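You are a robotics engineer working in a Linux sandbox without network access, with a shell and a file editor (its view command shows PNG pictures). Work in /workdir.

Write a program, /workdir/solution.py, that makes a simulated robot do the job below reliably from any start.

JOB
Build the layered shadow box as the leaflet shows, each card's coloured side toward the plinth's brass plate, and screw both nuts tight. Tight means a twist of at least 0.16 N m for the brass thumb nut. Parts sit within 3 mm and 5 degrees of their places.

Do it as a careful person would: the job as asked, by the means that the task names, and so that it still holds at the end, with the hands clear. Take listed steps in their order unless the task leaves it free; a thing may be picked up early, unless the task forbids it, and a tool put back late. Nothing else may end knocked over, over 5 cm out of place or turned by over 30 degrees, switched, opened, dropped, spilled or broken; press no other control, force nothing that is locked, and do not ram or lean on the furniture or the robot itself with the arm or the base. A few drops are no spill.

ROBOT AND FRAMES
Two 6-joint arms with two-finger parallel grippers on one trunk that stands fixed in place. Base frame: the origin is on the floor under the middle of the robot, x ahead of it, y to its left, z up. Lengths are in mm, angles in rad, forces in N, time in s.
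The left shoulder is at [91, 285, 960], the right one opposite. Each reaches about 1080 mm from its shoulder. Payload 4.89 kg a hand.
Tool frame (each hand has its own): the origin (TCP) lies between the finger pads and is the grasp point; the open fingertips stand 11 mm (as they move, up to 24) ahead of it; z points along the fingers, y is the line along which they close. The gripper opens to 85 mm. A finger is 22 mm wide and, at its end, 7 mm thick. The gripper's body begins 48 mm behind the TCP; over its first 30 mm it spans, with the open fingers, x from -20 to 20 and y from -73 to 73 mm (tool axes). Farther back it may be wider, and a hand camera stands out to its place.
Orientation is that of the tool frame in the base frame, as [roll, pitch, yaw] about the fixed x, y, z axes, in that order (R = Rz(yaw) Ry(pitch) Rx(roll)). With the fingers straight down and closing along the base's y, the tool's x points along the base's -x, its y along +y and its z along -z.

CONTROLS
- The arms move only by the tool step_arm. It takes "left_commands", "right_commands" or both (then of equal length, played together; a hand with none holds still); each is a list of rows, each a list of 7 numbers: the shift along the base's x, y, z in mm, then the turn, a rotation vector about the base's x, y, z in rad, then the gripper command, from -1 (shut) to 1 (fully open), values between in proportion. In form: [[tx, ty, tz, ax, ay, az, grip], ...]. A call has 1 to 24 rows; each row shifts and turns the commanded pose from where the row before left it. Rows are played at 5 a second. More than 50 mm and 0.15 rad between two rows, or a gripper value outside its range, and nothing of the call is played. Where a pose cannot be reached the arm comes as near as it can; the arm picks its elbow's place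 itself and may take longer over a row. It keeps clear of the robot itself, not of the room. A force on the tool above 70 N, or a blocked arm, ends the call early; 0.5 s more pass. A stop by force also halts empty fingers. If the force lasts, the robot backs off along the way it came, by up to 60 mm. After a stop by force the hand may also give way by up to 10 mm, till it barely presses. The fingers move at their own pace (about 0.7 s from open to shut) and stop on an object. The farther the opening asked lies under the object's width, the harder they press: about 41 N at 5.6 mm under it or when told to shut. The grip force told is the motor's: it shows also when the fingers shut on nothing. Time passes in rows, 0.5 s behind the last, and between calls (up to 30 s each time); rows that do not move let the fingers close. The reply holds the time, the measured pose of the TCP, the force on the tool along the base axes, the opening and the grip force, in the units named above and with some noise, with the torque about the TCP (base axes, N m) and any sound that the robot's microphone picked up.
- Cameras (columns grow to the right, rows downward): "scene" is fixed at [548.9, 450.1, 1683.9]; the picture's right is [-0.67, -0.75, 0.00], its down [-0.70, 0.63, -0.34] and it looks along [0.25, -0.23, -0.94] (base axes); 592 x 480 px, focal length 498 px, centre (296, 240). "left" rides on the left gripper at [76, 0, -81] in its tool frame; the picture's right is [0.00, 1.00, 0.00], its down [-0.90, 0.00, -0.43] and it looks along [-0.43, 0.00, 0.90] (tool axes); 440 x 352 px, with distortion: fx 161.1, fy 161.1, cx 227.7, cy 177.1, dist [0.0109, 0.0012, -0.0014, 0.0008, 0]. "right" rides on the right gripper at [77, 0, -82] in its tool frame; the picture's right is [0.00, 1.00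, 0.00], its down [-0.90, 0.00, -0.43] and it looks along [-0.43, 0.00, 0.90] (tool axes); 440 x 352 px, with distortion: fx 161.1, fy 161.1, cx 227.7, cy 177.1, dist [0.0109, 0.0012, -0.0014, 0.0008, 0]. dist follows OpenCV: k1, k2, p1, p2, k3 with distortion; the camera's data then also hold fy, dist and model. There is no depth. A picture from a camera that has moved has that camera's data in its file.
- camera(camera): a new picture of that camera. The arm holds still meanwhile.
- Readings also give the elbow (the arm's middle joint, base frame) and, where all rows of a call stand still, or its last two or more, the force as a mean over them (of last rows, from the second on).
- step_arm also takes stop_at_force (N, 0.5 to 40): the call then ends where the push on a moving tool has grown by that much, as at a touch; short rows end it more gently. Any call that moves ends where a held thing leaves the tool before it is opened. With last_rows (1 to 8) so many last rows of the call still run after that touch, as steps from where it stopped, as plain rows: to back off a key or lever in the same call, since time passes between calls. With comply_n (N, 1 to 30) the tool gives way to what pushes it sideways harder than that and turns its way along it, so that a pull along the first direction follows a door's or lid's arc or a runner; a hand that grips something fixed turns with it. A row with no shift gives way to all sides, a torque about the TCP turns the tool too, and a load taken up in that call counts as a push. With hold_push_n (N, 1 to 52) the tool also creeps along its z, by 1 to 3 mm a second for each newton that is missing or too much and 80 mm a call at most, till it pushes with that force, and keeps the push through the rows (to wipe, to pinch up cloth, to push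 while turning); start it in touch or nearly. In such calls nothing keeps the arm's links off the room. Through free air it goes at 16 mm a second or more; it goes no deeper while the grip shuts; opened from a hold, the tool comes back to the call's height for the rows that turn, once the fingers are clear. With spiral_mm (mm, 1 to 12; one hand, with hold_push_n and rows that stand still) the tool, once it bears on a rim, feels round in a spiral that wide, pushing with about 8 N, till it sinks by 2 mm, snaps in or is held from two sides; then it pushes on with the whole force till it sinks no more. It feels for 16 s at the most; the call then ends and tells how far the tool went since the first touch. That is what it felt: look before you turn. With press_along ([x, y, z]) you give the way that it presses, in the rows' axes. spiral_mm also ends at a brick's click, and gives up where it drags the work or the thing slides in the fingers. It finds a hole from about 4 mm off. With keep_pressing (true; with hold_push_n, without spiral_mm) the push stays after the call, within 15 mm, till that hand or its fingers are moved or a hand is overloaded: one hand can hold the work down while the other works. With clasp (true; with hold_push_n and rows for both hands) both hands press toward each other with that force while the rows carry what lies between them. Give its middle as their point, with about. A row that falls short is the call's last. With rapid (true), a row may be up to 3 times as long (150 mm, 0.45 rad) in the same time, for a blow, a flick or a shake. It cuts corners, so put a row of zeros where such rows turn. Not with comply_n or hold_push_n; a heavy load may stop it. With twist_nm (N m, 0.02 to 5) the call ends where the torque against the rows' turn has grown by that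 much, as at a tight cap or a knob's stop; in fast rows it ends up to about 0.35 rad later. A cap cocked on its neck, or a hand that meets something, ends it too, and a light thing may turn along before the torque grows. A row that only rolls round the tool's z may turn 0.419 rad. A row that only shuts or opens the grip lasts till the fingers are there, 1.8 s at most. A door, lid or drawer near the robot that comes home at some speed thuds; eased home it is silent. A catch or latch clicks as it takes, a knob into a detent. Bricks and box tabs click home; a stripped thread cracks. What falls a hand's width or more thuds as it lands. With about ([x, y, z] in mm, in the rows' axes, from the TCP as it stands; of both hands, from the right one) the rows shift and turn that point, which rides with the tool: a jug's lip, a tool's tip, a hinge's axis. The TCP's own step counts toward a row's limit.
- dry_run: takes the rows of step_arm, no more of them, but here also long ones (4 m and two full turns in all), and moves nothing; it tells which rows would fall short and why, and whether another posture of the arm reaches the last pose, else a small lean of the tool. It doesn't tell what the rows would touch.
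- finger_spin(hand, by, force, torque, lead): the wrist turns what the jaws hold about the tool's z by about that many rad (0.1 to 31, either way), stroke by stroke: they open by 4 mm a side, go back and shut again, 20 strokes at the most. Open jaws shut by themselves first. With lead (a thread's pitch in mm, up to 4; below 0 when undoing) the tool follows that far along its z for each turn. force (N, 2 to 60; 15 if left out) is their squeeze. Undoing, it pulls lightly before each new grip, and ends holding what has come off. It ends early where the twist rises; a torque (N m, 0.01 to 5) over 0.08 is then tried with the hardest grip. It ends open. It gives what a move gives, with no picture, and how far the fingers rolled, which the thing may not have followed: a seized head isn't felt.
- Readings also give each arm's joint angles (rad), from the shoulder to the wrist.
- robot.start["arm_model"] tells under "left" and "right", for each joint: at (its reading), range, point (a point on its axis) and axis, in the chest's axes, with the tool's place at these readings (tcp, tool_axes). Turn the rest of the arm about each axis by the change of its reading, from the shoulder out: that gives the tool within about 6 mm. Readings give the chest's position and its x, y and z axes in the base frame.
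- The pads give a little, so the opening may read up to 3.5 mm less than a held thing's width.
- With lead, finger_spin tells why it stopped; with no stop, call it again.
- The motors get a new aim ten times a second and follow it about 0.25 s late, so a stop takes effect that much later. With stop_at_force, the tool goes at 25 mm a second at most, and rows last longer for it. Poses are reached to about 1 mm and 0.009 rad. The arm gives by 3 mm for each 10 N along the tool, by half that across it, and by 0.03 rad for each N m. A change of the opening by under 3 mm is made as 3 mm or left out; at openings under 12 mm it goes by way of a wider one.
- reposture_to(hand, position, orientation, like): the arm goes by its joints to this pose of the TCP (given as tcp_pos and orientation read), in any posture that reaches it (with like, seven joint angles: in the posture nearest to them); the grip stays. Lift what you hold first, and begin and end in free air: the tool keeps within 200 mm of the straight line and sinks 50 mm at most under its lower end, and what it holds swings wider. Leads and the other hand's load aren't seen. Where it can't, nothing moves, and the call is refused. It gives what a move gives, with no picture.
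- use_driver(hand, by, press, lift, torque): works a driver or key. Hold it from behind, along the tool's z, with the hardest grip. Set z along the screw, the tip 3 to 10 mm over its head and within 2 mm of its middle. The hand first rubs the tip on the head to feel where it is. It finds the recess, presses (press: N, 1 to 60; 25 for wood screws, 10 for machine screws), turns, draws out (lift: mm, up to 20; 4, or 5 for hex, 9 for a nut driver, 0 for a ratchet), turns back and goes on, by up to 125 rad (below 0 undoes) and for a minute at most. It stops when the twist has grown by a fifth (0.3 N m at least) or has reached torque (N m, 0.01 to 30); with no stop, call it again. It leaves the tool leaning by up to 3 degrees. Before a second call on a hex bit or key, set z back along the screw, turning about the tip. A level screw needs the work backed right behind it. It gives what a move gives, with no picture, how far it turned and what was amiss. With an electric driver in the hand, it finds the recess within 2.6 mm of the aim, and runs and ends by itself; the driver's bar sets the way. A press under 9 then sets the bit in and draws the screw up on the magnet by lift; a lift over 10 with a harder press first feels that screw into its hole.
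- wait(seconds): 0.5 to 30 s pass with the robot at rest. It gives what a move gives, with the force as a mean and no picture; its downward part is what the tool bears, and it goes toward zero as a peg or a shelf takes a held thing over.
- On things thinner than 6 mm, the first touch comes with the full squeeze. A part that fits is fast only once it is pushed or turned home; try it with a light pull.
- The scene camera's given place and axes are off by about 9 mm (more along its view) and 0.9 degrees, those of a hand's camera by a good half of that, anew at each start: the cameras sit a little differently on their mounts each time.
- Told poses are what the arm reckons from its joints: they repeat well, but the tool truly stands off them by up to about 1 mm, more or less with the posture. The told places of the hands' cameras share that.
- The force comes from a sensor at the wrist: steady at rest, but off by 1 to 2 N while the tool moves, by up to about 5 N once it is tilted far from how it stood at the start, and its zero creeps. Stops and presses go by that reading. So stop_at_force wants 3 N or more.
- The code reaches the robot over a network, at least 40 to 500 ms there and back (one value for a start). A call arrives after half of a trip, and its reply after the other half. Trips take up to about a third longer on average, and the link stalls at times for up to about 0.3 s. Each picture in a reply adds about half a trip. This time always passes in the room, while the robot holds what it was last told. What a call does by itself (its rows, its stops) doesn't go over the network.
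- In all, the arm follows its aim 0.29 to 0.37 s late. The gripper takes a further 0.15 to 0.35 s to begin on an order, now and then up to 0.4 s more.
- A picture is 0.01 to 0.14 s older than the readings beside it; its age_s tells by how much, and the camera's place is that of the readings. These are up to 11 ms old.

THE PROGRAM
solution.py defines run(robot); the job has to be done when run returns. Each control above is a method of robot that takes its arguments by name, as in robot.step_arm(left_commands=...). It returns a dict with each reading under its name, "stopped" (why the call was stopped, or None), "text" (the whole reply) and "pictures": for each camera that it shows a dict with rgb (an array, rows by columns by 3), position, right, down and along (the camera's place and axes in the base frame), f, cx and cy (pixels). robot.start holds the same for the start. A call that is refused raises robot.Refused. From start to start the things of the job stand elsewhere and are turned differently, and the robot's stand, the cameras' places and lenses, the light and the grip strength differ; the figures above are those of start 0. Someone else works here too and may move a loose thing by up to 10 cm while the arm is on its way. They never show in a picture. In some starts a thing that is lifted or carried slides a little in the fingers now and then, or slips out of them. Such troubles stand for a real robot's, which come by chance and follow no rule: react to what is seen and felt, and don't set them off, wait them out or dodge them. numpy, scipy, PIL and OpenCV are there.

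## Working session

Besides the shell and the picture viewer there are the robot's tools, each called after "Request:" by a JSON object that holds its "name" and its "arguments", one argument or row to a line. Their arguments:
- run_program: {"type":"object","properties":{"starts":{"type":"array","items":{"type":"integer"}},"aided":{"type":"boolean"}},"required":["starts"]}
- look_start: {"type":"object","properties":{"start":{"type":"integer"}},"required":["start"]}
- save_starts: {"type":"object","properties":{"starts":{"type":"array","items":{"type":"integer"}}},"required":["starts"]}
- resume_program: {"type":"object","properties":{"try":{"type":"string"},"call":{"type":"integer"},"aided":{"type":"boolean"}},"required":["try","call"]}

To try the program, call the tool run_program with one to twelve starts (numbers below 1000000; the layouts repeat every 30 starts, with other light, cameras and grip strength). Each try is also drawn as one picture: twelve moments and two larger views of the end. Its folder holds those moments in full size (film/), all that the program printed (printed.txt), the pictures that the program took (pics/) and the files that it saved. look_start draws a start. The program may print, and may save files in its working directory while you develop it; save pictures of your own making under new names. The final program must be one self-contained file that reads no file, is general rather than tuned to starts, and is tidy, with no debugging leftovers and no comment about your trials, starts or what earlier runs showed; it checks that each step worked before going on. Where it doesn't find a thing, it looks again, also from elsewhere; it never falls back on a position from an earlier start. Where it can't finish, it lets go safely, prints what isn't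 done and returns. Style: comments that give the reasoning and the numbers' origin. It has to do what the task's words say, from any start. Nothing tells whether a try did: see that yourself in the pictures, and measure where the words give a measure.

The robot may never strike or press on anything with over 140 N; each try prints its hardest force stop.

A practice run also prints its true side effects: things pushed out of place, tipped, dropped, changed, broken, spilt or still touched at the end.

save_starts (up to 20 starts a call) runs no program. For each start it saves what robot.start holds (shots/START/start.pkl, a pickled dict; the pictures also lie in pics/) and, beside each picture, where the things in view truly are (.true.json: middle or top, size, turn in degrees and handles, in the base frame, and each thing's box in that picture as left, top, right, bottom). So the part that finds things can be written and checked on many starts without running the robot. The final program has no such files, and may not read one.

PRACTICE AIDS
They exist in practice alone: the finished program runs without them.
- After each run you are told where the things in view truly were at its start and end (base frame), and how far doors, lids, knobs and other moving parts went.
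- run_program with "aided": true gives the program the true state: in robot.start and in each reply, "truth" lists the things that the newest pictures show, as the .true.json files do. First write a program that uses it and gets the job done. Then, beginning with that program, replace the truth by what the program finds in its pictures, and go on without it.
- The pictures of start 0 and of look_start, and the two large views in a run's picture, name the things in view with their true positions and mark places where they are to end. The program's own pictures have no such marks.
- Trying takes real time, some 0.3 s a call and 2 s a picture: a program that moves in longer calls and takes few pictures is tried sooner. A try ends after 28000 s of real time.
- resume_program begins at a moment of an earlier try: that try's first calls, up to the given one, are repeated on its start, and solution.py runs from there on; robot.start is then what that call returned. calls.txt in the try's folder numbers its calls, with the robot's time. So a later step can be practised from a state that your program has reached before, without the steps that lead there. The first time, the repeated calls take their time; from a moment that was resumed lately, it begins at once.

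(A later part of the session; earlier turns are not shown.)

```bash
cd /workdir; for d in runs/*; do echo $d $(ls $d | tr '\n' ' ' | cut -c1-100); done | tail -30
```

```text
runs/021_start20 000_calibrate_left.pkl 001_calibrate_left.pkl 002_calibrate_left.pkl 003_calibrate_left.pkl 004_cali
runs/021_start3 000_calibrate_left.pkl 001_calibrate_left.pkl 002_calibrate_left.pkl 003_calibrate_left.pkl 004_cali
runs/021_start5 000_calibrate_left.pkl 001_calibrate_left.pkl 002_calibrate_left.pkl 003_calibrate_left.pkl 004_cali
runs/021_start8 000_calibrate_left.pkl 001_calibrate_left.pkl 002_calibrate_left.pkl 003_calibrate_left.pkl 004_cali
runs/022_start210 000_calibrate_left.pkl 001_calibrate_left.pkl 002_calibrate_left.pkl 003_calibrate_left.pkl 004_cali
runs/022_start219 000_calibrate_left.pkl 001_calibrate_left.pkl 002_calibrate_left.pkl 003_calibrate_left.pkl 004_cali
runs/022_start223 000_calibrate_left.pkl 001_calibrate_left.pkl 002_calibrate_left.pkl 003_calibrate_left.pkl 004_cali
runs/022_start229 000_calibrate_left.pkl 001_calibrate_left.pkl 002_calibrate_left.pkl 003_calibrate_left.pkl 004_cali
runs/022_start232 000_calibrate_left.pkl 001_calibrate_left.pkl 002_calibrate_left.pkl 003_calibrate_left.pkl 004_cali
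runs/022_start235 000_calibrate_left.pkl 001_calibrate_left.pkl 002_calibrate_left.pkl 003_calibrate_left.pkl 004_cali
runs/023_start241 000_calibrate_left.pkl 001_calibrate_left.pkl 002_calibrate_left.pkl 003_calibrate_left.pkl 004_cali
runs/023_start243 000_calibrate_left.pkl 001_calibrate_left.pkl 002_calibrate_left.pkl 003_calibrate_left.pkl 004_cali
runs/023_start244 000_calibrate_left.pkl 001_calibrate_left.pkl 002_calibrate_left.pkl 003_calibrate_left.pkl 004_cali
runs/023_start246 000_calibrate_left.pkl 001_calibrate_left.pkl 002_calibrate_left.pkl 003_calibrate_left.pkl 004_cali
runs/023_start249 000_calibrate_left.pkl 001_calibrate_left.pkl 002_calibrate_left.pkl 003_calibrate_left.pkl 004_cali
runs/023_start253 000_calibrate_left.pkl 001_calibrate_left.pkl 002_calibrate_left.pkl 003_calibrate_left.pkl 004_cali
runs/023_start255 000_calibrate_left.pkl 001_calibrate_left.pkl 002_calibrate_left.pkl 003_calibrate_left.pkl 004_cali
runs/023_start257 000_calibrate_left.pkl 001_calibrate_left.pkl 002_calibrate_left.pkl 003_calibrate_left.pkl 004_cali
runs/023_start258 000_calibrate_left.pkl 001_calibrate_left.pkl 002_calibrate_left.pkl 003_calibrate_left.pkl 004_cali
runs/023_start261 000_calibrate_left.pkl 001_calibrate_left.pkl 002_calibrate_left.pkl 003_calibrate_left.pkl 004_cali
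runs/024_start276 000_calibrate_left.pkl 001_calibrate_left.pkl 002_calibrate_left.pkl 003_calibrate_left.pkl 004_cali
runs/024_start279 000_calibrate_left.pkl 001_calibrate_left.pkl 002_calibrate_left.pkl 003_calibrate_left.pkl 004_cali
runs/024_start283 000_calibrate_left.pkl 001_calibrate_left.pkl 002_calibrate_left.pkl 003_calibrate_left.pkl 004_cali
runs/024_start286 000_calibrate_left.pkl 001_calibrate_left.pkl 002_calibrate_left.pkl 003_calibrate_left.pkl 004_cali
runs/024_start287 000_calibrate_left.pkl 001_calibrate_left.pkl 002_calibrate_left.pkl 003_calibrate_left.pkl 004_cali
runs/024_start288 000_calibrate_left.pkl 001_calibrate_left.pkl 002_calibrate_left.pkl 003_calibrate_left.pkl 004_cali
runs/024_start292 000_calibrate_left.pkl 001_calibrate_left.pkl 002_calibrate_left.pkl 003_calibrate_left.pkl 004_cali
runs/024_start293 000_calibrate_left.pkl 001_calibrate_left.pkl 002_calibrate_left.pkl 003_calibrate_left.pkl 004_cali
runs/024_start295 000_calibrate_left.pkl 001_calibrate_left.pkl 002_calibrate_left.pkl 003_calibrate_left.pkl 004_cali
runs/024_start296 000_calibrate_left.pkl 001_calibrate_left.pkl 002_calibrate_left.pkl 003_calibrate_left.pkl 004_cali
```

```bash
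cd /workdir; sed -n 1,330p src/c_job.py
```

```text
# ------------------------------------------------------------------------------- the scene


class World:
    """What is known of the things on the table, and the latest readings."""

    def __init__(self, robot):
        self.robot = robot
        self.readings = robot.start
        self.things = []
        self.built = {}             # parts on the plinth -> their poses in the plinth's frame
        self.left, self.right = Arm(self, "left"), Arm(self, "right")

    def all(self, kind):
        return [thing for thing in self.things if thing.kind == kind]

    def one(self, kind):
        return self.all(kind)[0]

    @property
    def room_wall(self):
        return self.one("table").place[1] + ROOM_WALL if self.all("table") else np.inf

    def family(self, thing):
        """The thing with all that is built on it."""
        return [thing, *self.built] if thing.kind == "plinth" else [thing]

    def astray(self, part):
        """Whether a wall, a card or the roof neither stands on the board nor is built in."""
        return part.kind in SLABS and part not in self.built and (
            tilt_of(part.pose) > 7 or abs(part.place[2] - self.one("board").place[2]) > 5)

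    def put(self, thing, pose):
        """Note a thing's pose; what is built on the plinth goes with the plinth."""
        thing.pose = pose
        if thing.kind == "plinth":
            for part, seat in self.built.items():
                part.pose = pose @ seat

    @contextlib.contextmanager
    def supposing(self, poses):
        """Plan for a while as if these things had these poses."""
        real = {thing: thing.pose for thing in self.things}
        for thing, pose in poses.items():
            self.put(thing, pose)
        try:
            yield
        finally:
            for thing, pose in real.items():
                thing.pose = pose

    def obstacles(self, arm, *without):
        other = (self.right if arm is self.left else self.left).boxes()
        return Boxes.join([Boxes(other.frames[0], other.half + 15)]
                          + [thing.boxes for thing in self.things if thing not in without])


# ------------------------------------------------------------------------------- grasps

OPEN = {"wall": 38.0, "card": 20.0, "roof": 30.0, "nut": 32.0}
AJAR = {**OPEN, "card": 14.0}                                   # to let go between other parts
WIDE = {"wall": 56.0, "card": 24.0, "roof": 36.0, "nut": 32.0}      # to come from aslant
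LIFT = {"wall": 40.0, "card": 26.0, "roof": 30.0, "nut": 25.0}     # clears pin or holder


class Grasps:
    """One way, or an array of ways, to take a part.

    tool: the tool's pose in the part's frame as the part lies.
    hold: the part's pose in the tool's frame once the pads have squared it up.
    width: how thick the part is there, if it is not taken across its top.
    """

    def __init__(self, part, tool, hold, penalty, width=None):
        self.part, self.tool, self.hold, self.penalty = part, tool, hold, penalty
        self.by_top, self.width = width is None, width or GRIP_WIDTH[part.kind]
        self.opening = (OPEN if self.by_top else WIDE)[part.kind]

    def __getitem__(self, index):
        return Grasps(self.part, self.tool[index], self.hold[index], self.penalty[index],
                      None if self.by_top else self.width)

    @property
    def pose(self):
        return self.part.pose @ self.tool

    @property
    def over(self):
        """The tool's pose in the part's frame with the fingers just clear of the part."""
        if not self.by_top:
            return self.tool @ shift(-30 * Z)
        return self.tool @ self.hold @ shift((36 if self.part.kind == "card" else 50) * Z) @ inv(self.hold)


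def top_grasps(part, deeper=0):
    """Grasps across the top of a wall, card or roof.

    The pads lie flat on both faces, so the tool may lean within the part's plane. That
    shortens the reach and keeps the forearm off the room's wall. A card also has 4 degrees
    of play in its holder, and tipping it toward the robot adds reach.
    """
    heading, height, depth, most, offsets, tips = {
        "card": (0, CARD_HEIGHT - 6, 15, 50, range(-45, 46, 15), (0, -3.5, 3.5)),
        "wall": (90, WALL_HEIGHT - 10, 19, 30, (0,), (0,)),
        "roof": (0, CREST_TOP - 12, 11, 20, (0,), (0,))}[part.kind]
    side, lean, offset, tip = np.array(list(itertools.product(
        (0, 180), range(-most, most + 1, 10), offsets, tips)), float).T
    tool = (turn(Z, heading + side) @ shift(offset, 0, height) @ turn(Y, lean) @ DOWN
            @ shift(0, 0, depth + deeper - fingertip(GRIP_WIDTH[part.kind])))
    return Grasps(part, turn(X, tip) @ tool, inv(tool),
                  0.12 * abs(lean) + 0.1 * abs(offset) + abs(tip))


def nut_grasps(nut, heading, lean=0.0, tip=0.0, aside=0.0, depth=6.5):
    """Grasps across a nut's head.

    The tool leans from the nut's axis about the closing line, and the closing line is tipped
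    out of the head's plane, which the squeeze makes good by tipping the nut. The head's
    middle lies `depth` inside the fingertips and `aside` of the pads' middle.
    """
    head = shift(0, 0, NUT_HEAD) @ turn(Z, heading)
    tool = turn(Y, lean) @ DOWN @ shift(-aside, 0, depth - fingertip(GRIP_WIDTH["nut"]))
    penalty = 0.05 * abs(lean) + 0.2 * abs(tip) + 0.2 * abs(aside) + 0.5 * abs(depth - 6.5)
    return Grasps(nut, head @ turn(X, tip) @ tool, inv(head @ tool), penalty + 0 * heading, GRIP_WIDTH["nut"])


def edge_grasps(part, edge, side, offset, lean, tip=0.0, aside=0.0, depth=16.0):
    """Grasps across a slab's faces at one of its edges, numbered round from the top.

    Where there is little room under the edge, the tool is tipped about it, so that one finger
    slips under it like a shovel. `offset` along the edge and `aside` between the pads are
    shares of the room that there is.
    """
    slab, (width, thickness, height) = SLABS[part.kind]
    edge, side = np.floor(edge), np.floor(side)
    along, out = np.where(edge % 2, height, width) / 2, np.where(edge % 2, width, height) / 2
    rim = slab @ turn(Y, 90 * edge) @ shift(offset * (along - 8), 0, out) @ turn(Y, lean) @ turn(Z, 180 * side) @ DOWN
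    corner, tool = shift(0, np.sign(tip) * thickness / 2, 0), shift(0, 0, depth - fingertip(thickness))
    tipped = corner @ turn(X, -tip) @ inv(corner) @ shift(0, aside * (WIDE[part.kind] - thickness) / 2, 0)
    penalty = 0.2 * abs(tip) + 0.08 * abs(lean) + 2 * abs(aside) + 0.6 * (16 - depth) + 5 * (edge > 0)
    return Grasps(part, rim @ tipped @ tool, inv(rim @ tool), penalty, thickness)


def bar_grasps(card, face, side, offset, lean, depth):
    """Grasps across the bar over a card's window, from either face, with one finger in the window."""
    tool = (shift(offset, 0, CARD_HEIGHT - 6) @ turn(X, 90 + 180 * np.floor(face)) @ turn(Z, 180 * np.floor(side))
            @ turn(Y, lean) @ DOWN @ shift(0, 0, depth - fingertip(12)))
    return Grasps(card, tool, inv(tool), 12 + 0.1 * abs(lean) + 0.05 * abs(offset) + (8 - depth), 12.0)


def search(rate, limits, dice, repeats=2):
    """The best (merit, numbers) within these limits. In a tight place the free grasps are few,
    so they are drawn at random, again and again around the best so far."""
    low, high = np.array(limits, float).T
    numbers = dice.uniform(low, high, (4000, len(low)))
    for spread in (0.12, 0.09, 0.06, 0.04, 0.03, 0.02, 0.01, 0.0):
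        merit = rate(*numbers.T)
        elite = numbers[np.argsort(-merit)[:25]]
        around = np.repeat(elite, 16, axis=0)
        around += spread * (high - low) * dice.normal(size=around.shape) * (dice.random(around.shape) < 0.7)
        numbers = np.vstack([elite, np.clip(around, low, high - 1e-6)])
    best = merit.max(), elite[0]
    return max(best, search(rate, limits, dice, repeats - 1), key=first) if repeats and -6 < best[0] < 0 else best


# ------------------------------------------------------------------------------- the job

# How high over its seat a part first meets a rod or a groove, and where it waits to be looked
# at: high enough for a part that has slid by 10 mm in the fingers.
MOUTH = {"wall": ROD_TOP - PLINTH_TOP, "card": WALL_HEIGHT, "roof": 20.0, "nut": 12.0}
HOVER = {kind: height + (9 if kind == "nut" else 16) for kind, height in MOUTH.items()}


def wall_seat(end):
    return shift(end * WALL_X, 0, PLINTH_TOP) @ turn(Z, 90 + 90 * end)


def card_seat(layer):
    return shift(0, GROOVE_PITCH * (3 - layer), PLINTH_TOP)


def nut_seat(end):
    return shift(end * ROD_X, 0, PLINTH_TOP + WALL_HEIGHT + ROOF_THICKNESS)


ROOF_SEAT = shift(0, 0, PLINTH_TOP + WALL_HEIGHT)
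NUT_BITE = 6.0      # how high over the roof a nut takes the thread, whose pitch is 1 mm
TWIST = 0.22        # N m: the 0.16 asked for, with a reserve for the wrist sensor's error
PARK = {"left": shift(500, 370, 1080) @ DOWN, "right": shift(480, -250, 1050) @ DOWN}


def both(one, other):
    """Joint merit of two stages: a fault in either outweighs any ease."""
    faults = np.minimum(one, 0) + np.minimum(other, 0)
    return np.where(faults < 0, faults, one + other)


class Job:
    def __init__(self, robot):
        self.world = World(robot)
        self.arm, self.helper = self.world.left, self.world.right
        self.sight = Sight(self.world)
        self.seats = {}             # parts -> their poses in the plinth's frame
        self.taken_from = {}        # parts -> where they last rested
        self.turns = collections.Counter()      # nuts -> their turns on the rods
        self.misses = []            # tool poses at which a grasp has failed
        self.dice = np.random.default_rng(0)

    @property
    def plinth(self):
        return self.world.one("plinth")

    # -- choosing

    def rate(self, stages, opening, *ignored):
        """Merit of each of several ways for the left hand, given as arrays of tool poses to
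        pass. It is below zero for a way that touches something or is out of reach, and the
        lower the worse, so that a search can climb out."""
        spare = np.min([self.arm.spare(poses) for poses in stages], axis=0)
        gap = np.full(len(spare), -30.0)
        fixed = self.world.obstacles(self.arm, *ignored)
        near = np.flatnonzero(spare > -30)
        for k in range(0, len(near), 200):
            some = near[k:k + 200]
            gap[some] = np.min([self.arm.boxes(poses[some], opening).gap(fixed, 10.0)
                                for poses in stages], axis=0)
        fault = np.minimum(gap - 1.0, 0) + 0.5 * np.minimum(spare, 0)
        ease = 30 + 2 * np.minimum(gap, 3) + 0.5 * gap + 0.35 * np.minimum(spare, 25)
        return np.where(fault < 0, fault, ease)

    def lift(self, grasps):
        """The way that frees the gripped part; one that lies astray may be deep in the box."""
        if self.world.astray(grasps.part):
            return 130 * Z
        return LIFT[grasps.part.kind] * ((grasps.pose @ grasps.hold)[..., :3, 2] if grasps.by_top else Z)

    def rate_taking(self, grasps):
        part, poses = grasps.part, grasps.pose
        merit = self.rate([poses, part.pose @ grasps.over, shift(self.lift(grasps)) @ poses], grasps.opening, part)
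        merit = np.where(merit > 0, np.maximum(merit - grasps.penalty, 0.01 * merit), merit)
        for miss in self.misses:
            merit[(merit > 0) & (norm((poses - miss) * (40, 40, 40, 1), axis=(1, 2)) < 16)] *= 0.6
        return merit

    def rate_fitting(self, part, holds, seat):
        over = shift(HOVER[part.kind] * Z) @ self.plinth.pose @ seat @ inv(holds)
        merit = self.rate([over], OPEN[part.kind], part)
        if part.kind != "card":
            return merit
        lowered = shift(0, 0, -self.room_under(over)) @ over
        return both(merit, np.minimum(self.rate([lowered], AJAR["card"], part), 0))

    def room_under(self, poses):
        """The fingers do not fit between two cards, so they may sink to 3 mm over the walls' tops."""
        tips = (poses @ shift(fingertip(0) * Z))[..., 2, 3] - 11 * abs(poses[..., 2, 0])
        return tips - (self.plinth.pose @ ROOF_SEAT)[2, 3] - 3

    def choose_top_grasp(self, part, seats):
        """The best (merit, grasp, seat) for moving a wall, card or roof to one of the seats."""
        grasps = top_grasps(part)
        taking = self.rate_taking(grasps)
        options = []
        for seat in seats:
            merit = both(taking, self.rate_fitting(part, grasps.hold, seat))
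            options.append((merit.max(), grasps[np.argmax(merit)], seat))
        return max(options, key=first)

    def choose_any_grasp(self, part):
        """The best (merit, grasp) for just picking up a wall, card or roof, however it lies."""
        def rate_edges(*numbers):
            grasps = edge_grasps(part, *numbers)
            clear = gripper_boxes(grasps.opening).at(grasps.tool).gap(SOLIDS[part.kind], 3.0)
            return both(self.rate_taking(grasps), 2 * (clear - 1))

        # Tipped by more than 55 degrees, the pads would push the part out.
        limits = (0, 4), (0, 2), (-1, 1), (-50, 50), (-55, 55), (-1, 1), (6, 16)
        merit, numbers = search(rate_edges, limits, self.dice)
        options = [(merit, edge_grasps(part, *numbers))]
        if part.name in SKYLINES:
            merit, numbers = search(lambda *numbers: self.rate_taking(bar_grasps(part, *numbers)),
                                    ((0, 2), (0, 2), (-36, 36), (-35, 35), (0.4, 8)), self.dice)
            options.append((merit, bar_grasps(part, *numbers)))
        return max(options, key=first)

    def choose_nut_grasp(self, nut, rests):
        """The best (merit, grasp, rest) for moving a nut to one of the resting poses."""
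        def rate_setting(holds):
            return np.array([self.rate([shift(up * Z) @ rest @ inv(holds) for up in (1, 30)], OPEN["nut"], nut)
                             for rest in rests])

        def rate(*numbers):
            grasps = nut_grasps(nut, *numbers)
            taking, setting = self.rate_taking(grasps), np.full(len(numbers[0]), -100.0)
            some = np.argsort(-taking)[:150]
            setting[some] = rate_setting(grasps.hold[some]).max(0)
            return both(taking, setting)

        merit, numbers = search(rate, ((-20, 380), (-170, 170), (-15, 15), (-6, 6), (2, 7.5)), self.dice)
        grasp = nut_grasps(nut, *numbers)
        return merit, grasp, rests[np.argmax(rate_setting(grasp.hold[None]))]

    # -- taking and setting down

    def park(self, arm):
        arm.travel(PARK[arm.hand])

    def grip(self, arm, grasp):
        """Grip the part, after a last look at one that has been out of sight for long."""
        part = grasp.part
        arm.travel(part.pose @ grasp.over, grasp.opening)
        if not self.world.astray(part) and not self.sight.confirm(part):
            raise Trouble(f"the {part.name} is not where it was")
        arm.settle(part.pose @ grasp.over, fingertip(grasp.width) * Z)
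        self.misses.append(grasp.pose)
        way = between(part.pose @ grasp.over, grasp.pose)[0]
        if arm.feel(way, 6) and between(arm.pose, grasp.pose)[0] @ unit(way) > 2:
            raise Trouble(f"the fingers met something on their way to the {part.name}")
        arm.grip(0.0)
        # A part that the pads have to tip holds them apart until it is lifted.
        tip = norm(between(grasp.tool, inv(grasp.hold))[1])
        if not -2 < arm.opening - grasp.width < 2 + 0.35 * tip:
            raise Trouble(f"the fingers closed to {arm.opening:.1f} mm on the {part.name}")
        self.misses.pop()
        arm.load, arm.hold = part, grasp.hold
        proper = part.kind == "nut" or grasp.by_top and not self.world.astray(part)
        arm.first_hold = grasp.hold if proper else None

    def take(self, grasp):
```

```bash
cd /workdir; sed -n 331,620p src/c_job.py
```

```text
        self.grip(self.arm, grasp)
        self.taken_from[grasp.part], lift = grasp.part.pose, self.lift(grasp)
        if self.arm.play(self.arm.rows(lift, step=10.0) + self.arm.rows(), stop_at_force=25):
            raise Trouble(f"the {grasp.part.name} is caught on something")

    def hover(self, seat):
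        """Bring the load over its seat, and correct by what the cameras show of both."""
        arm = self.arm

        def goal():
            return shift(HOVER[arm.load.kind] * Z) @ self.plinth.pose @ seat @ inv(arm.hold)

        for look in range(4):
            arm.travel(goal())
            if not self.sight.check_load() and look == 0:
                self.sight.find_again(self.plinth, self.plinth.pose)
                continue
            way, spin = between(arm.pose, goal())
            if norm(way * (1, 1, 0.25)) < 3 and norm(spin) < 1.5:
                arm.settle(goal(), arm.hold[:3, 3])
                return
        raise Trouble(f"the {arm.load.name} does not come to rest over its place")

    def off_seat(self, part, seat):
        """The way from the seat to the part."""
        return part.place - (self.plinth.pose @ seat)[:3, 3]

    def lower(self, seat, height, force, speed=25.0):
        """Lower the load to this height over its seat, or until it touches.

        The joints' play lets the tool stray by 2 mm as it starts to sink. So it is steered
        back between short steps, down to where the load meets its rod or its grooves.
        """
        arm, load = self.arm, self.arm.load
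        for _ in range(6):
            off = self.off_seat(load, seat)
            if off[2] > MOUTH[load.kind] + 1 and arm.feel(-off * (1, 1, 0) - 4 * Z, force, speed):
                return
        arm.feel((height - self.off_seat(load, seat)[2]) * Z, force, speed)

    def thread(self, seat, height, enough, force, speed):
        """Lower the load down its rod to this height over its seat. If it stops short of
        `enough`, press lightly and circle until its hole finds the rod."""
        arm, load = self.arm, self.arm.load
        for _ in range(4):
            self.lower(seat, height, force, speed)
            if self.off_seat(load, seat)[2] < enough:
                # The circling may have dragged the plinth along.
                self.world.put(self.plinth, shift(self.off_seat(load, seat) * (1, 1, 0)) @ self.plinth.pose)
                return
            arm.play(arm.rows() * 3, hold_push_n=6, spiral_mm=4 if load.kind == "wall" else 3,
                     press_along=[0, 0, -1])
        raise Trouble(f"the {load.name} does not go onto its rod")

    def thread_roof(self, seat):
        """Lower the roof down both rods. Pressed on a rod's tip it would swing round in the pads,
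        so it only taps, in rings whose spacing is about the holes' play of 1.25 mm."""
        arm, roof = self.arm, self.arm.load
        taps = [(0, 0)] + [(1.35 * ring, 60 * k / ring) for ring in (1, 2) for k in range(6 * ring)]
        for yaw, (radius, heading) in [*zip([0] * 19, taps), *itertools.product((0.8, -0.8), taps[:7])]:
            aim = seat @ turn(Z, heading) @ shift(radius * X) @ turn(Z, yaw - heading)
            # Not quite down: landing flat on both walls gives a hard knock.
            height = min(self.off_seat(roof, seat)[2] + 9, HOVER["roof"])
            arm.follow([shift(height * Z) @ self.plinth.pose @ aim @ inv(arm.hold)], step=5.0)
            self.lower(aim, 3.0, 3, 4.0)
            if self.off_seat(roof, seat)[2] < 13:
                self.world.put(self.plinth, self.plinth.pose @ aim @ inv(seat))
                return
        raise Trouble("the roof does not go onto its rods")

    def back_off(self, distance=35.0):
        """Draw the hand away: straight up, or by the way that leaves more room."""
        arm, pose = self.arm, self.arm.pose
        behind, home = -pose[:3, 2], unit((Posture(1, pose[None]).shoulder - pose[:3, 3]) * (1, 1, 0))
        ways = distance * unit(np.array([Z] if arm.load else [Z, Z + behind, behind, Z + 0.4 * home]))
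        fixed = self.world.obstacles(arm, arm.load)
        merit = []
        for way in ways:
            poses = sweep(pose, shift(way) @ pose, 5.0)[1:]
            room = np.minimum(arm.boxes(poses).gap(fixed, 3.0), arm.spare(poses) + 3)
            merit.append(room.mean() - 0.1 * len(merit))
        arm.follow([shift(ways[np.argmax(merit)]) @ pose], step=15.0)

    def press_home(self, part):
        """Push the part down with the shut fingertips, and feel whether it is in its seat.
        A wall is pushed beside its rod. No part is let go more than 20 mm over its seat."""
        arm, grasps, seat = self.arm, top_grasps(part), self.seats[part]
        self.world.built[part], part.pose = seat, self.plinth.pose @ seat
        top = carry(part.pose, {"wall": (-3, 22, WALL_HEIGHT), "card": (0, 0, CARD_HEIGHT),
                                "roof": (0, 0, CREST_TOP)}[part.kind])
        poses = np.array([frame(top, pose[:3, 2], pose[:3, 0]) for pose in grasps.pose])
        corners = shift(11 * np.sign(poses[:, 2, 0].round(1)), 0, -fingertip(0))    # the lower one touches
        poses = poses @ corners
        best = np.argmax(self.rate([shift(up * Z) @ poses for up in (8, 28)], 12.0, part) - 3 * grasps.penalty)
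        arm.travel(shift(28 * Z) @ poses[best], 0.0)
        arm.feel(-34 * Z, 7, speed=8.0)
        height = (arm.pose @ inv(corners[best]))[2, 3] - top[2]
        if abs(height) > 2.5:
            del self.world.built[part]
            part.pose = shift(max(height, 0) * Z) @ part.pose
        self.back_off()
        return part in self.world.built

    # -- mishaps

    def attempt(self, step, part):
        """Do a step with a part until it works; after a mishap get clear and find the part again."""
        guesses = None
        for _ in range(10):
            try:
                if guesses is not None:
                    self.recover(part, guesses)
                    guesses = None
                return step(part)
            except Slipped as trouble:
                print(f"Looking for it, because {trouble}.")
                guesses = self.landings(part)
            except Trouble as trouble:
                print(f"Trying again, because {trouble}.")
                guesses = [part.pose] if guesses is None else guesses
        raise GiveUp(f"ten attempts with the {part.name} have failed")

    def landings(self, part):
        """Where a part may be that has just slipped: back where it was, or in its seat. Of the
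        parts that fall from elsewhere, only a nut stays about as it comes down."""
        seats = [self.plinth.pose @ self.seats[part]] if part in self.seats else []
        near = [pose for pose in [self.taken_from[part], *seats] if norm((pose[:3, 3] - part.place)[:2]) < 15
                and part.place[2] - pose[2, 3] < HOVER[part.kind] + 20]
        part.pose = shift((self.world.one("board").place[2] - part.place[2]) * Z) @ part.pose
        return near or [part.pose] * (part.kind == "nut")

    def at_seat(self, part):
        return (part in self.seats and tilt_of(part.pose) < 7
                and norm(self.off_seat(part, self.seats[part]) * (1, 1, 0.2)) < 4)

    def recover(self, part, guesses):
        arm, world = self.arm, self.world
        if arm.load or self.helper.load:
            self.back_off(15.0)
            return
        arm.grip(max(arm.opening, AJAR[part.kind]))
        self.back_off()
        if part in world.built:
            self.sight.find_again(self.plinth, self.plinth.pose)
            return
        part.pose = guesses[-1] if guesses else part.pose
        if not (self.at_seat(part) and part.kind != "nut"
                and np.isfinite(self.sight.height_over_seat(part, self.seats[part]))):
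            world.built.pop(part, None)
            self.park(self.helper)
            self.sight.find_again(part, *guesses)
        if self.at_seat(part) and part.kind != "nut":
            self.press_home(part)

    # -- changing the hold

    def hand_over(self, giver, taker, grasps):
        """Pass the load to the other hand, over the front of the board, by one of these grasps."""
        world, dice, part = self.world, self.dice, giver.load
        self.park(taker)
        # The robot keeps its hands about 40 mm apart.
        giving = gripper_boxes(grasps.opening).at(inv(giver.hold))
        room = gripper_boxes(grasps.opening).at(grasps.tool).gap(giving, 60.0)
        grasps = grasps[dice.choice(np.flatnonzero(room >= min(room.max(), 48)), 20000)]
        poses = world.one("board").pose @ shift(dice.uniform((-140, -190, 170), (-60, 0, 290), (20000, 3)))
        poses[:, :3, :3] = Rotation.from_quat(dice.normal(size=(20000, 4))).as_matrix()
        poses = poses @ shift(-part.middle)
        giving = poses @ inv(giver.hold)
        stages = {giver: (giving, giving @ shift(-40 * Z)), taker: (poses @ grasps.tool, poses @ grasps.over)}
        merit = np.min([arm.spare(stage) for arm in stages for stage in stages[arm]], axis=0)
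        merit = np.where(merit > 8, merit.clip(0, 30) - grasps.penalty
                         - 8 * sum(stages[arm][0][:, 2, 2] for arm in stages), -np.inf)
        best = np.argsort(-merit)[:min(300, np.isfinite(merit).sum())]
        things = self.sight.blinds(part)
        free = ((giver.laden(giving[best], grasps.opening).gap(world.obstacles(giver, part)) > 25)
                & np.all([taker.boxes(stage[best], grasps.opening).gap(things) > 20 for stage in stages[taker]], axis=0)
                & (taker.boxes(stages[taker][0][best], grasps.opening).gap(giver.boxes(giving[best]), 60.0) > 44))
        if not free.any():
            raise Trouble(f"there is no room to pass the {part.name} from hand to hand")
        choice = dice.choice(best[free][:3])
        giver.travel(giving[choice])
        try:
            self.grip(taker, grasps[choice])
        except Trouble:
            taker.grip(grasps.opening)
            taker.follow([part.pose @ grasps[choice].over], step=15.0)
            raise
        giver.release(grasps.opening)
        giver.follow([giver.pose @ shift(-40 * Z)], step=15.0)

    def show(self, part):
        """Hold the part's front toward the right arm, and let its camera measure the hold."""
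        arm = self.arm
        self.park(self.helper)
        poses = self.world.one("board").pose @ shift(-100, -40, 290) @ turn(Z, np.arange(0, 360, 20)) @ DOWN
        facing = (poses @ arm.hold @ SLABS[part.kind][0])[:, :3, 1] @ (0.6, 0.8, 0)
        arm.travel(poses[np.argmax(both(self.rate([poses], OPEN[part.kind], part), 30 + 30 * facing))])
        self.sight.measure_hold()
        self.park(self.helper)

    def fitting_grasps(self, part):
        grasps = top_grasps(part)
        return grasps[self.rate_fitting(part, grasps.hold, self.seats[part]) > 0]

    def helping_grasps(self, part):
        """Grasps for the right hand that leave room for the left one at the part's top."""
        grasps = edge_grasps(part, *np.array(list(itertools.product(
            range(4), (0, 1), np.linspace(-0.8, 0.8, 7), (-30, 0, 30)))).T)
        fingers = gripper_boxes(grasps.opening)
        left = fingers.at(self.fitting_grasps(part).tool)
        return grasps[np.array([left.gap(fingers.at(tool), 60.0).max() > 50 for tool in grasps.tool])]

    def regrasp(self, part):
        """Measure a makeshift hold. If the part cannot be fitted by it, the right hand takes the
        part, and the left one takes it back by its top."""
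        arm, helper = self.arm, self.helper
        for _ in range(3):
            if helper.load:
                self.hand_over(helper, arm, self.fitting_grasps(part))
            self.show(part)
            # The pads lie flat on the part's faces, which tells more than the pictures do.
            tool, top = inv(arm.hold), top_grasps(part).tool[0]
            flat = 1 - abs(top[:3, 1].round())
            hold = inv(frame(*(flat * tool[:3, k] for k in (3, 2, 0))))
            lower = ((top - tool) @ shift(fingertip(0) * Z))[2, 3]
            if (max(map(norm, between(hold, arm.hold))) < 8 and tilt_of(tool) > 120 and lower < 16
                    and self.rate_fitting(part, hold[None], self.seats[part])[0] > 0):
                arm.hold = arm.first_hold = hold
                return
            self.hand_over(arm, helper, self.helping_grasps(part))
        raise Trouble(f"the {part.name} is still not held by its top")

    # -- walls, cards and roof

    def fit(self, part):
        """Take a wall, a card or the roof to its seat."""
        arm = self.arm
        if part in self.world.built:        # it has slipped right into its seat
            return
        if not (arm.load or self.helper.load):
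            seats = [self.seats[part]] + [self.seats[part] @ turn(Z, 180)] * (part.kind == "roof")
            merit, grasp, self.seats[part] = self.choose_top_grasp(part, seats)
            if merit < 0:
                self.park(self.helper)
                merit, grasp = self.choose_any_grasp(part)
            if merit < -1:
                self.sight.find_again(part)     # something else may have passed for it
                raise Trouble(f"the fingers cannot get at the {part.name}")
            self.take(grasp)
        if not arm.load or arm.first_hold is None:
            self.regrasp(part)
        seat = self.seats[part]
        self.hover(seat)
        if part.kind == "wall":
            # One that stops lower than 20 mm has slid in the fingers or stands on its dowels,
            # and drops home when it is let go.
            self.thread(seat, 1.0, 20.0, 8, 25.0)
        elif part.kind == "roof":
            self.thread_roof(seat)
        else:
            self.lower_card(seat)
        arm.release(AJAR[part.kind])
        part.pose = self.plinth.pose @ seat
        self.back_off()
        # Close to the camera, things look up to 2 mm higher than they are.
        if self.sight.height_over_seat(part, seat) > 2 and not self.press_home(part):
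            raise Trouble(f"the {part.name} does not sit in its place")

    def lower_card(self, seat):
        """Lower the card as far as the fingers may go; it slides the last bit down its grooves."""
        arm, over = self.arm, self.arm.pose
        room = self.room_under(over)
        self.lower(seat, self.off_seat(arm.load, seat)[2] - room, 6)
        if over[2, 3] - arm.pose[2, 3] < room - 1.5:
            arm.follow([over], step=10.0)
            raise Trouble(f"the {arm.load.name} does not go into its grooves")

    # -- the plinth

    def within_reach(self, pose, reserve):
        """Whether all that is left can be fitted to a plinth in this pose, with this reserve."""
        parts = [part for part in self.seats if part not in self.world.built and part.kind != "nut"
                 and self.rate_taking(top_grasps(part)).max() > 0]
        with self.world.supposing({self.plinth: shift(reserve * X) @ pose}):
            return all(self.choose_top_grasp(part, [self.seats[part]])[0] > 0 for part in parts)

    def better_plinth_pose(self):
        """Where the plinth should stand, or None if it stands well enough.

        It has to face roughly toward or away from the robot, for the right hand to see the
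```

```bash
cd /workdir; sed -n 621,867p src/c_job.py
```

```text
        cards go in, and the grooves at its back must be within reach.
        """
        board = self.world.one("board").pose
        now = inv(board) @ self.plinth.pose
        askew = (yaw_of(now) + 90 + 180) % 360 - 180
        if min(abs(askew), 180 - abs(askew)) < 25 and self.within_reach(self.plinth.pose, 3):
            return None
        for x in np.arange(min(now[0, 3], 80), -40, -5):
            pose = board @ shift(x, 0, 0) @ turn(Z, -90 if abs(askew) < 120 else 90)
            if self.within_reach(pose, 14):     # a dragged plinth lags and springs back by up to 10 mm
                return pose
        raise GiveUp("there is no place for the plinth within reach")

    def plinth_way(self, goal):
        """Plinth poses to the goal: slide to where there is most room, turn, slide on."""
        start, world = self.plinth.pose, self.world
        fixed = Boxes.join([thing.boxes for thing in world.things if thing not in world.built
                            and thing.kind in ("holder", "pin", "card", "wall", "leaflet")])
        ways = []
        for x, y in itertools.product(range(-36, 25, 6), (-6, 0, 6)):
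            arrive, leave = start.copy(), shift(x, y, 0) @ goal
            arrive[:3, 3] = leave[:3, 3]
            stops = [start, arrive, leave, goal] if norm(between(start, goal)[1]) > 10 else [start, goal]
            way = np.concatenate([sweep(a, b, 25.0)[1:] for a, b in zip(stops, stops[1:])])
            boxes = SOLIDS["plinth"].at(way)
            # Nudging the loose roof does no harm, as it is looked for again before it is taken.
            room = boxes.gap(fixed, 6.0).min() + 0.3 * boxes.gap(world.one("roof").boxes, 4.0).min()
            ways.append((room - 0.01 * np.hypot(x, y), way))
        return max(ways, key=first)[1]

    def drag_plinth(self, wall):
        """Slide the plinth to a better place; the wall on its rod and pegs is the handle."""
        arm = self.arm
        for _ in range(4):
            goal = self.better_plinth_pose()
            if goal is None:
                return
            way = self.plinth_way(goal) @ self.world.built[wall]
            grasps = top_grasps(wall, deeper=15)
            reach = np.min([arm.spare(pose @ grasps.tool) for pose in way], axis=0)
            merit = both(self.rate_taking(grasps), np.minimum(reach, 25))
            if merit.max() < 0:
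                break
            self.grip(arm, grasps[np.argmax(merit)])
            poses = [arm.pose, *(way @ inv(arm.hold))]
            rows = [row for a, b in zip(poses, poses[1:]) for row in arm.rows(*between(a, b), 6.0, 3.0)]
            arm.play(rows + arm.rows() * 2, stop_at_force=30)
            dragged = arm.pose @ arm.hold @ inv(self.world.built[wall])
            self.world.put(self.plinth, shift(*dragged[:2, 3], goal[2, 3]) @ turn(Z, yaw_of(dragged)))
            arm.release(OPEN["wall"])
            self.back_off(60.0)
            self.sight.find_again(self.plinth, self.plinth.pose)
        if self.better_plinth_pose() is not None:
            raise GiveUp("the plinth cannot be brought within reach")

    # -- the nuts

    def spin_grasp(self, nut):
        """The best (merit, grasp) along the nut's axis, as turning it needs."""
        grasps = nut_grasps(nut, np.arange(0.0, 360, 10))
        merit = self.rate_taking(grasps) - Posture(1, grasps.pose).roll / 90
        return merit.max(), grasps[np.argmax(merit)]

    def free_spot(self, nut):
        """An open place on the board from which the nut is easy to take."""
        board = self.world.one("board")
        grid = np.array([(x, y) for x in range(-140, 1, 20) for y in range(-220, 221, 20)])
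        spots = np.array([board.pose @ shift(x, y, 0) for x, y in grid])
        fixed = self.world.obstacles(self.arm, nut, board, self.world.one("table"))
        room = Boxes.of((-12, 12, -12, 12, 0, 120)).at(spots).gap(fixed, 70.0)
        reach = self.arm.spare(shift(30 * Z) @ spots @ DOWN)
        merit = room + 2 * np.minimum(room, 35) + np.minimum(reach, 40) - 0.1 * norm(grid - (-110, 0), axis=1)
        return spots[np.argmax(merit)]

    def plan_staging(self, nut):
        """The best (merit, grasp, rest) for moving a nut to the open, upright if possible.

        If the fingers can only get at its underside, it is first laid on its side with its
        top toward the robot, so that the next grasp can stand it up.
        """
        spot = self.free_spot(nut)
        plan = self.choose_nut_grasp(nut, spot @ turn(Z, np.arange(0, 360, 60)))
        if plan[0] < 0 and tilt_of(nut.pose) > 60:
            rolled = turn(Y, -90) @ turn(Z, np.arange(0, 360, 20)) @ shift(-NUT_HEAD * Z)
            plan = self.choose_nut_grasp(nut, spot @ shift(12 * Z) @ rolled)
        return plan

    def rake(self, nut):
        """Draw a nut 45 mm toward the open with one finger of the wide open hand, which reaches
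        farther than a grasp does."""
        arm, homeward = self.arm, unit(self.free_spot(nut)[:3, 3] - nut.place)

        def stages(side, *numbers):
            aside = np.sign(side) * (85 - OPEN["nut"]) / 2
            hook = nut_grasps(nut, *numbers).pose @ shift(0, aside, fingertip(OPEN["nut"]) - fingertip(85))
            pull = unit((hook @ shift(0, aside, 0) - hook)[..., :3, 3] * (1, 1, 0))
            return [shift(30 * Z) @ hook, hook, shift(45 * pull) @ hook], pull @ homeward

        def rate(*numbers):
            poses, gain = stages(*numbers)
            return both(self.rate(poses, 85.0, nut), 30 * (gain - 0.5))

        merit, numbers = search(rate, ((-1, 1), (-20, 380), (-80, 80), (-20, 20), (-6, 6), (1.5, 7.5)), self.dice)
        if merit < -4:      # the hand's boxes have about that much air in their corners
            raise GiveUp("a nut lies where the fingers cannot get at it")
        over, hook, end = stages(*numbers)[0]
        arm.travel(over, 85.0)
        arm.settle(over)
        arm.feel(between(arm.pose, hook)[0], 4, speed=10.0)
        arm.feel(between(hook, end)[0], 6, speed=15.0)
        guess = shift(between(hook, arm.pose)[0] * (1, 1, 0)) @ nut.pose
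        self.back_off()
        self.sight.find_again(nut, guess)

    def stage_nut(self, nut):
        """Move a nut that lies askew or in a tight place to the open."""
        merit, grasp, rest = self.plan_staging(nut)
        if merit < 0:
            self.rake(nut)
            return
        self.take(grasp)
        self.arm.travel(shift(25 * Z) @ rest @ inv(grasp.hold))
        self.arm.feel(-24 * Z, 4, speed=15.0)
        self.arm.release(OPEN["nut"] + 4)
        nut.pose = rest
        self.back_off()
        self.sight.find_again(nut, rest)

    def rescue_nuts(self):
        """Fetch the nuts that can be taken now but that the finished box would shut in."""
        finished = {part: self.plinth.pose @ seat for part, seat in self.seats.items() if part.kind != "nut"}
        for nut in self.world.all("nut"):
            with self.world.supposing(finished):
                later = self.plan_staging(nut)[0]
            if later < 80 and self.plan_staging(nut)[0] > max(later + 4, 70):
                self.attempt(self.stage_nut, nut)

    def spin(self, direction, **options):
        """Turn the nut on its rod of pitch 1 until the robot tells why it stopped; returns
        that and the turns made. One call makes about three turns."""
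        turns = 0.0
        for _ in range(4):
            reply = self.world.robot.finger_spin(hand="left", by=31 * direction, lead=direction, **options)
            turns += abs(reply["fingers rolled"]) / (2 * np.pi)
            stopped = self.arm.take(reply)
            if stopped:
                break
        return str(stopped), turns

    def put_on_rod(self, nut):
        arm = self.arm
        if arm.load is None:
            for _ in range(4):
                merit, grasp = self.spin_grasp(nut)
                if merit > 35 and tilt_of(nut.pose) < 8:        # 35 leaves about 2 mm of room
                    break
                self.stage_nut(nut)
            else:
                raise Trouble("the nut does not come to stand upright")
            self.take(grasp)
        # The nut is round, so the tool may come to the rod with any roll.
        seat = inv(self.plinth.pose) @ shift((self.plinth.pose @ self.seats[nut])[:3, 3])
        self.seats[nut] = seat @ inv(frame(np.zeros(3), Z, (inv(arm.hold) @ inv(DOWN))[:3, 0]))
        self.hover(self.seats[nut])
        self.thread(self.seats[nut], 3.5, NUT_BITE + 2.5, 3, 6.0)
        self.turns[nut] = 0.0

    def fit_nut(self, nut):
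        arm = self.arm
        if arm.load is None and self.at_seat(nut):      # an earlier attempt has left it on its rod
            nut.pose = shift(max(NUT_BITE - self.turns[nut], 0) * Z) @ self.plinth.pose @ self.seats[nut]
            self.grip(arm, self.spin_grasp(nut)[1])
        else:
            self.put_on_rod(nut)
        arm.load = None
        stopped, turns = self.spin(1, force=15, torque=TWIST)
        self.turns[nut] += turns
        arm.asked = OPEN["nut"]
        if "torque asked for" not in stopped or arm.opening < GRIP_WIDTH["nut"]:
            raise Trouble("the nut has not come tight")
        if self.turns[nut] < NUT_BITE - 1.5:
            self.spin(-1, force=30)
            arm.grip(0.0)
            arm.load = nut
            raise Trouble("the nut jammed before it was down")
        self.world.built[nut], nut.pose = self.seats[nut], self.plinth.pose @ self.seats[nut]
        self.back_off()

    # -- all of it

    def build(self):
        world, sight = self.world, self.sight
        self.park(self.helper)
        sight.survey()
        shoulder = Posture(1, DOWN[None]).shoulder
        ends = sorted((1, -1), key=lambda e: norm((self.plinth.pose @ wall_seat(e))[:3, 3] - shoulder))
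        walls = sorted(world.all("wall"), key=lambda wall: wall.place[0])
        cards = sorted(world.all("card"), key=lambda card: LAYERS.index(card.name))
        self.seats = {**{wall: wall_seat(end) for wall, end in zip(walls, ends)},
                      **{card: card_seat(layer) for layer, card in enumerate(cards)},
                      world.one("roof"): ROOF_SEAT}
        self.rescue_nuts()
        self.attempt(self.fit, walls[0])
        self.attempt(self.drag_plinth, walls[0])
        self.attempt(self.fit, walls[1])
        sight.calibrate_right([sight.watch()])
        for card in cards:
            self.attempt(self.fit, card)
        self.park(self.helper)
        sight.find_nuts([], 12)
        self.rescue_nuts()
        self.attempt(self.fit, world.one("roof"))
        self.park(self.helper)
        sight.find_nuts([], 12)
        for nut, end in zip(world.all("nut"), ends):
            self.seats[nut] = nut_seat(end)
            self.attempt(self.fit_nut, nut)
        if len(world.all("nut")) < 2:
            raise GiveUp("a nut is nowhere to be seen")

    def withdraw(self):
        """Set down what a hand still holds, and take both hands clear of the work."""
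        arm = self.arm
        with contextlib.suppress(Trouble):
            if arm.load:
                arm.travel(shift(LIFT[arm.load.kind] * Z) @ self.taken_from[arm.load] @ inv(arm.hold))
        for hand in (self.helper, arm):
            with contextlib.suppress(Trouble):
                if hand.load:
                    hand.feel(-300 * Z, 4)
                    hand.release(OPEN[hand.load.kind])
                    hand.follow([hand.pose @ shift(-30 * Z)], step=15.0)
            with contextlib.suppress(Trouble):
                self.park(hand)


def run(robot):
    job = Job(robot)
    try:
        job.build()
    except (GiveUp, Trouble, robot.Refused) as reason:
        left = collections.Counter(("wall", "wall", *LAYERS, "roof", "nut", "nut"))
        left.subtract(part.name for part in job.world.built)
        print(f"Stopped, because {reason}. Not fitted: {', '.join(left.elements())}.")
    else:
        print("The shadow box is built and both nuts are tight.")
    job.withdraw()
```

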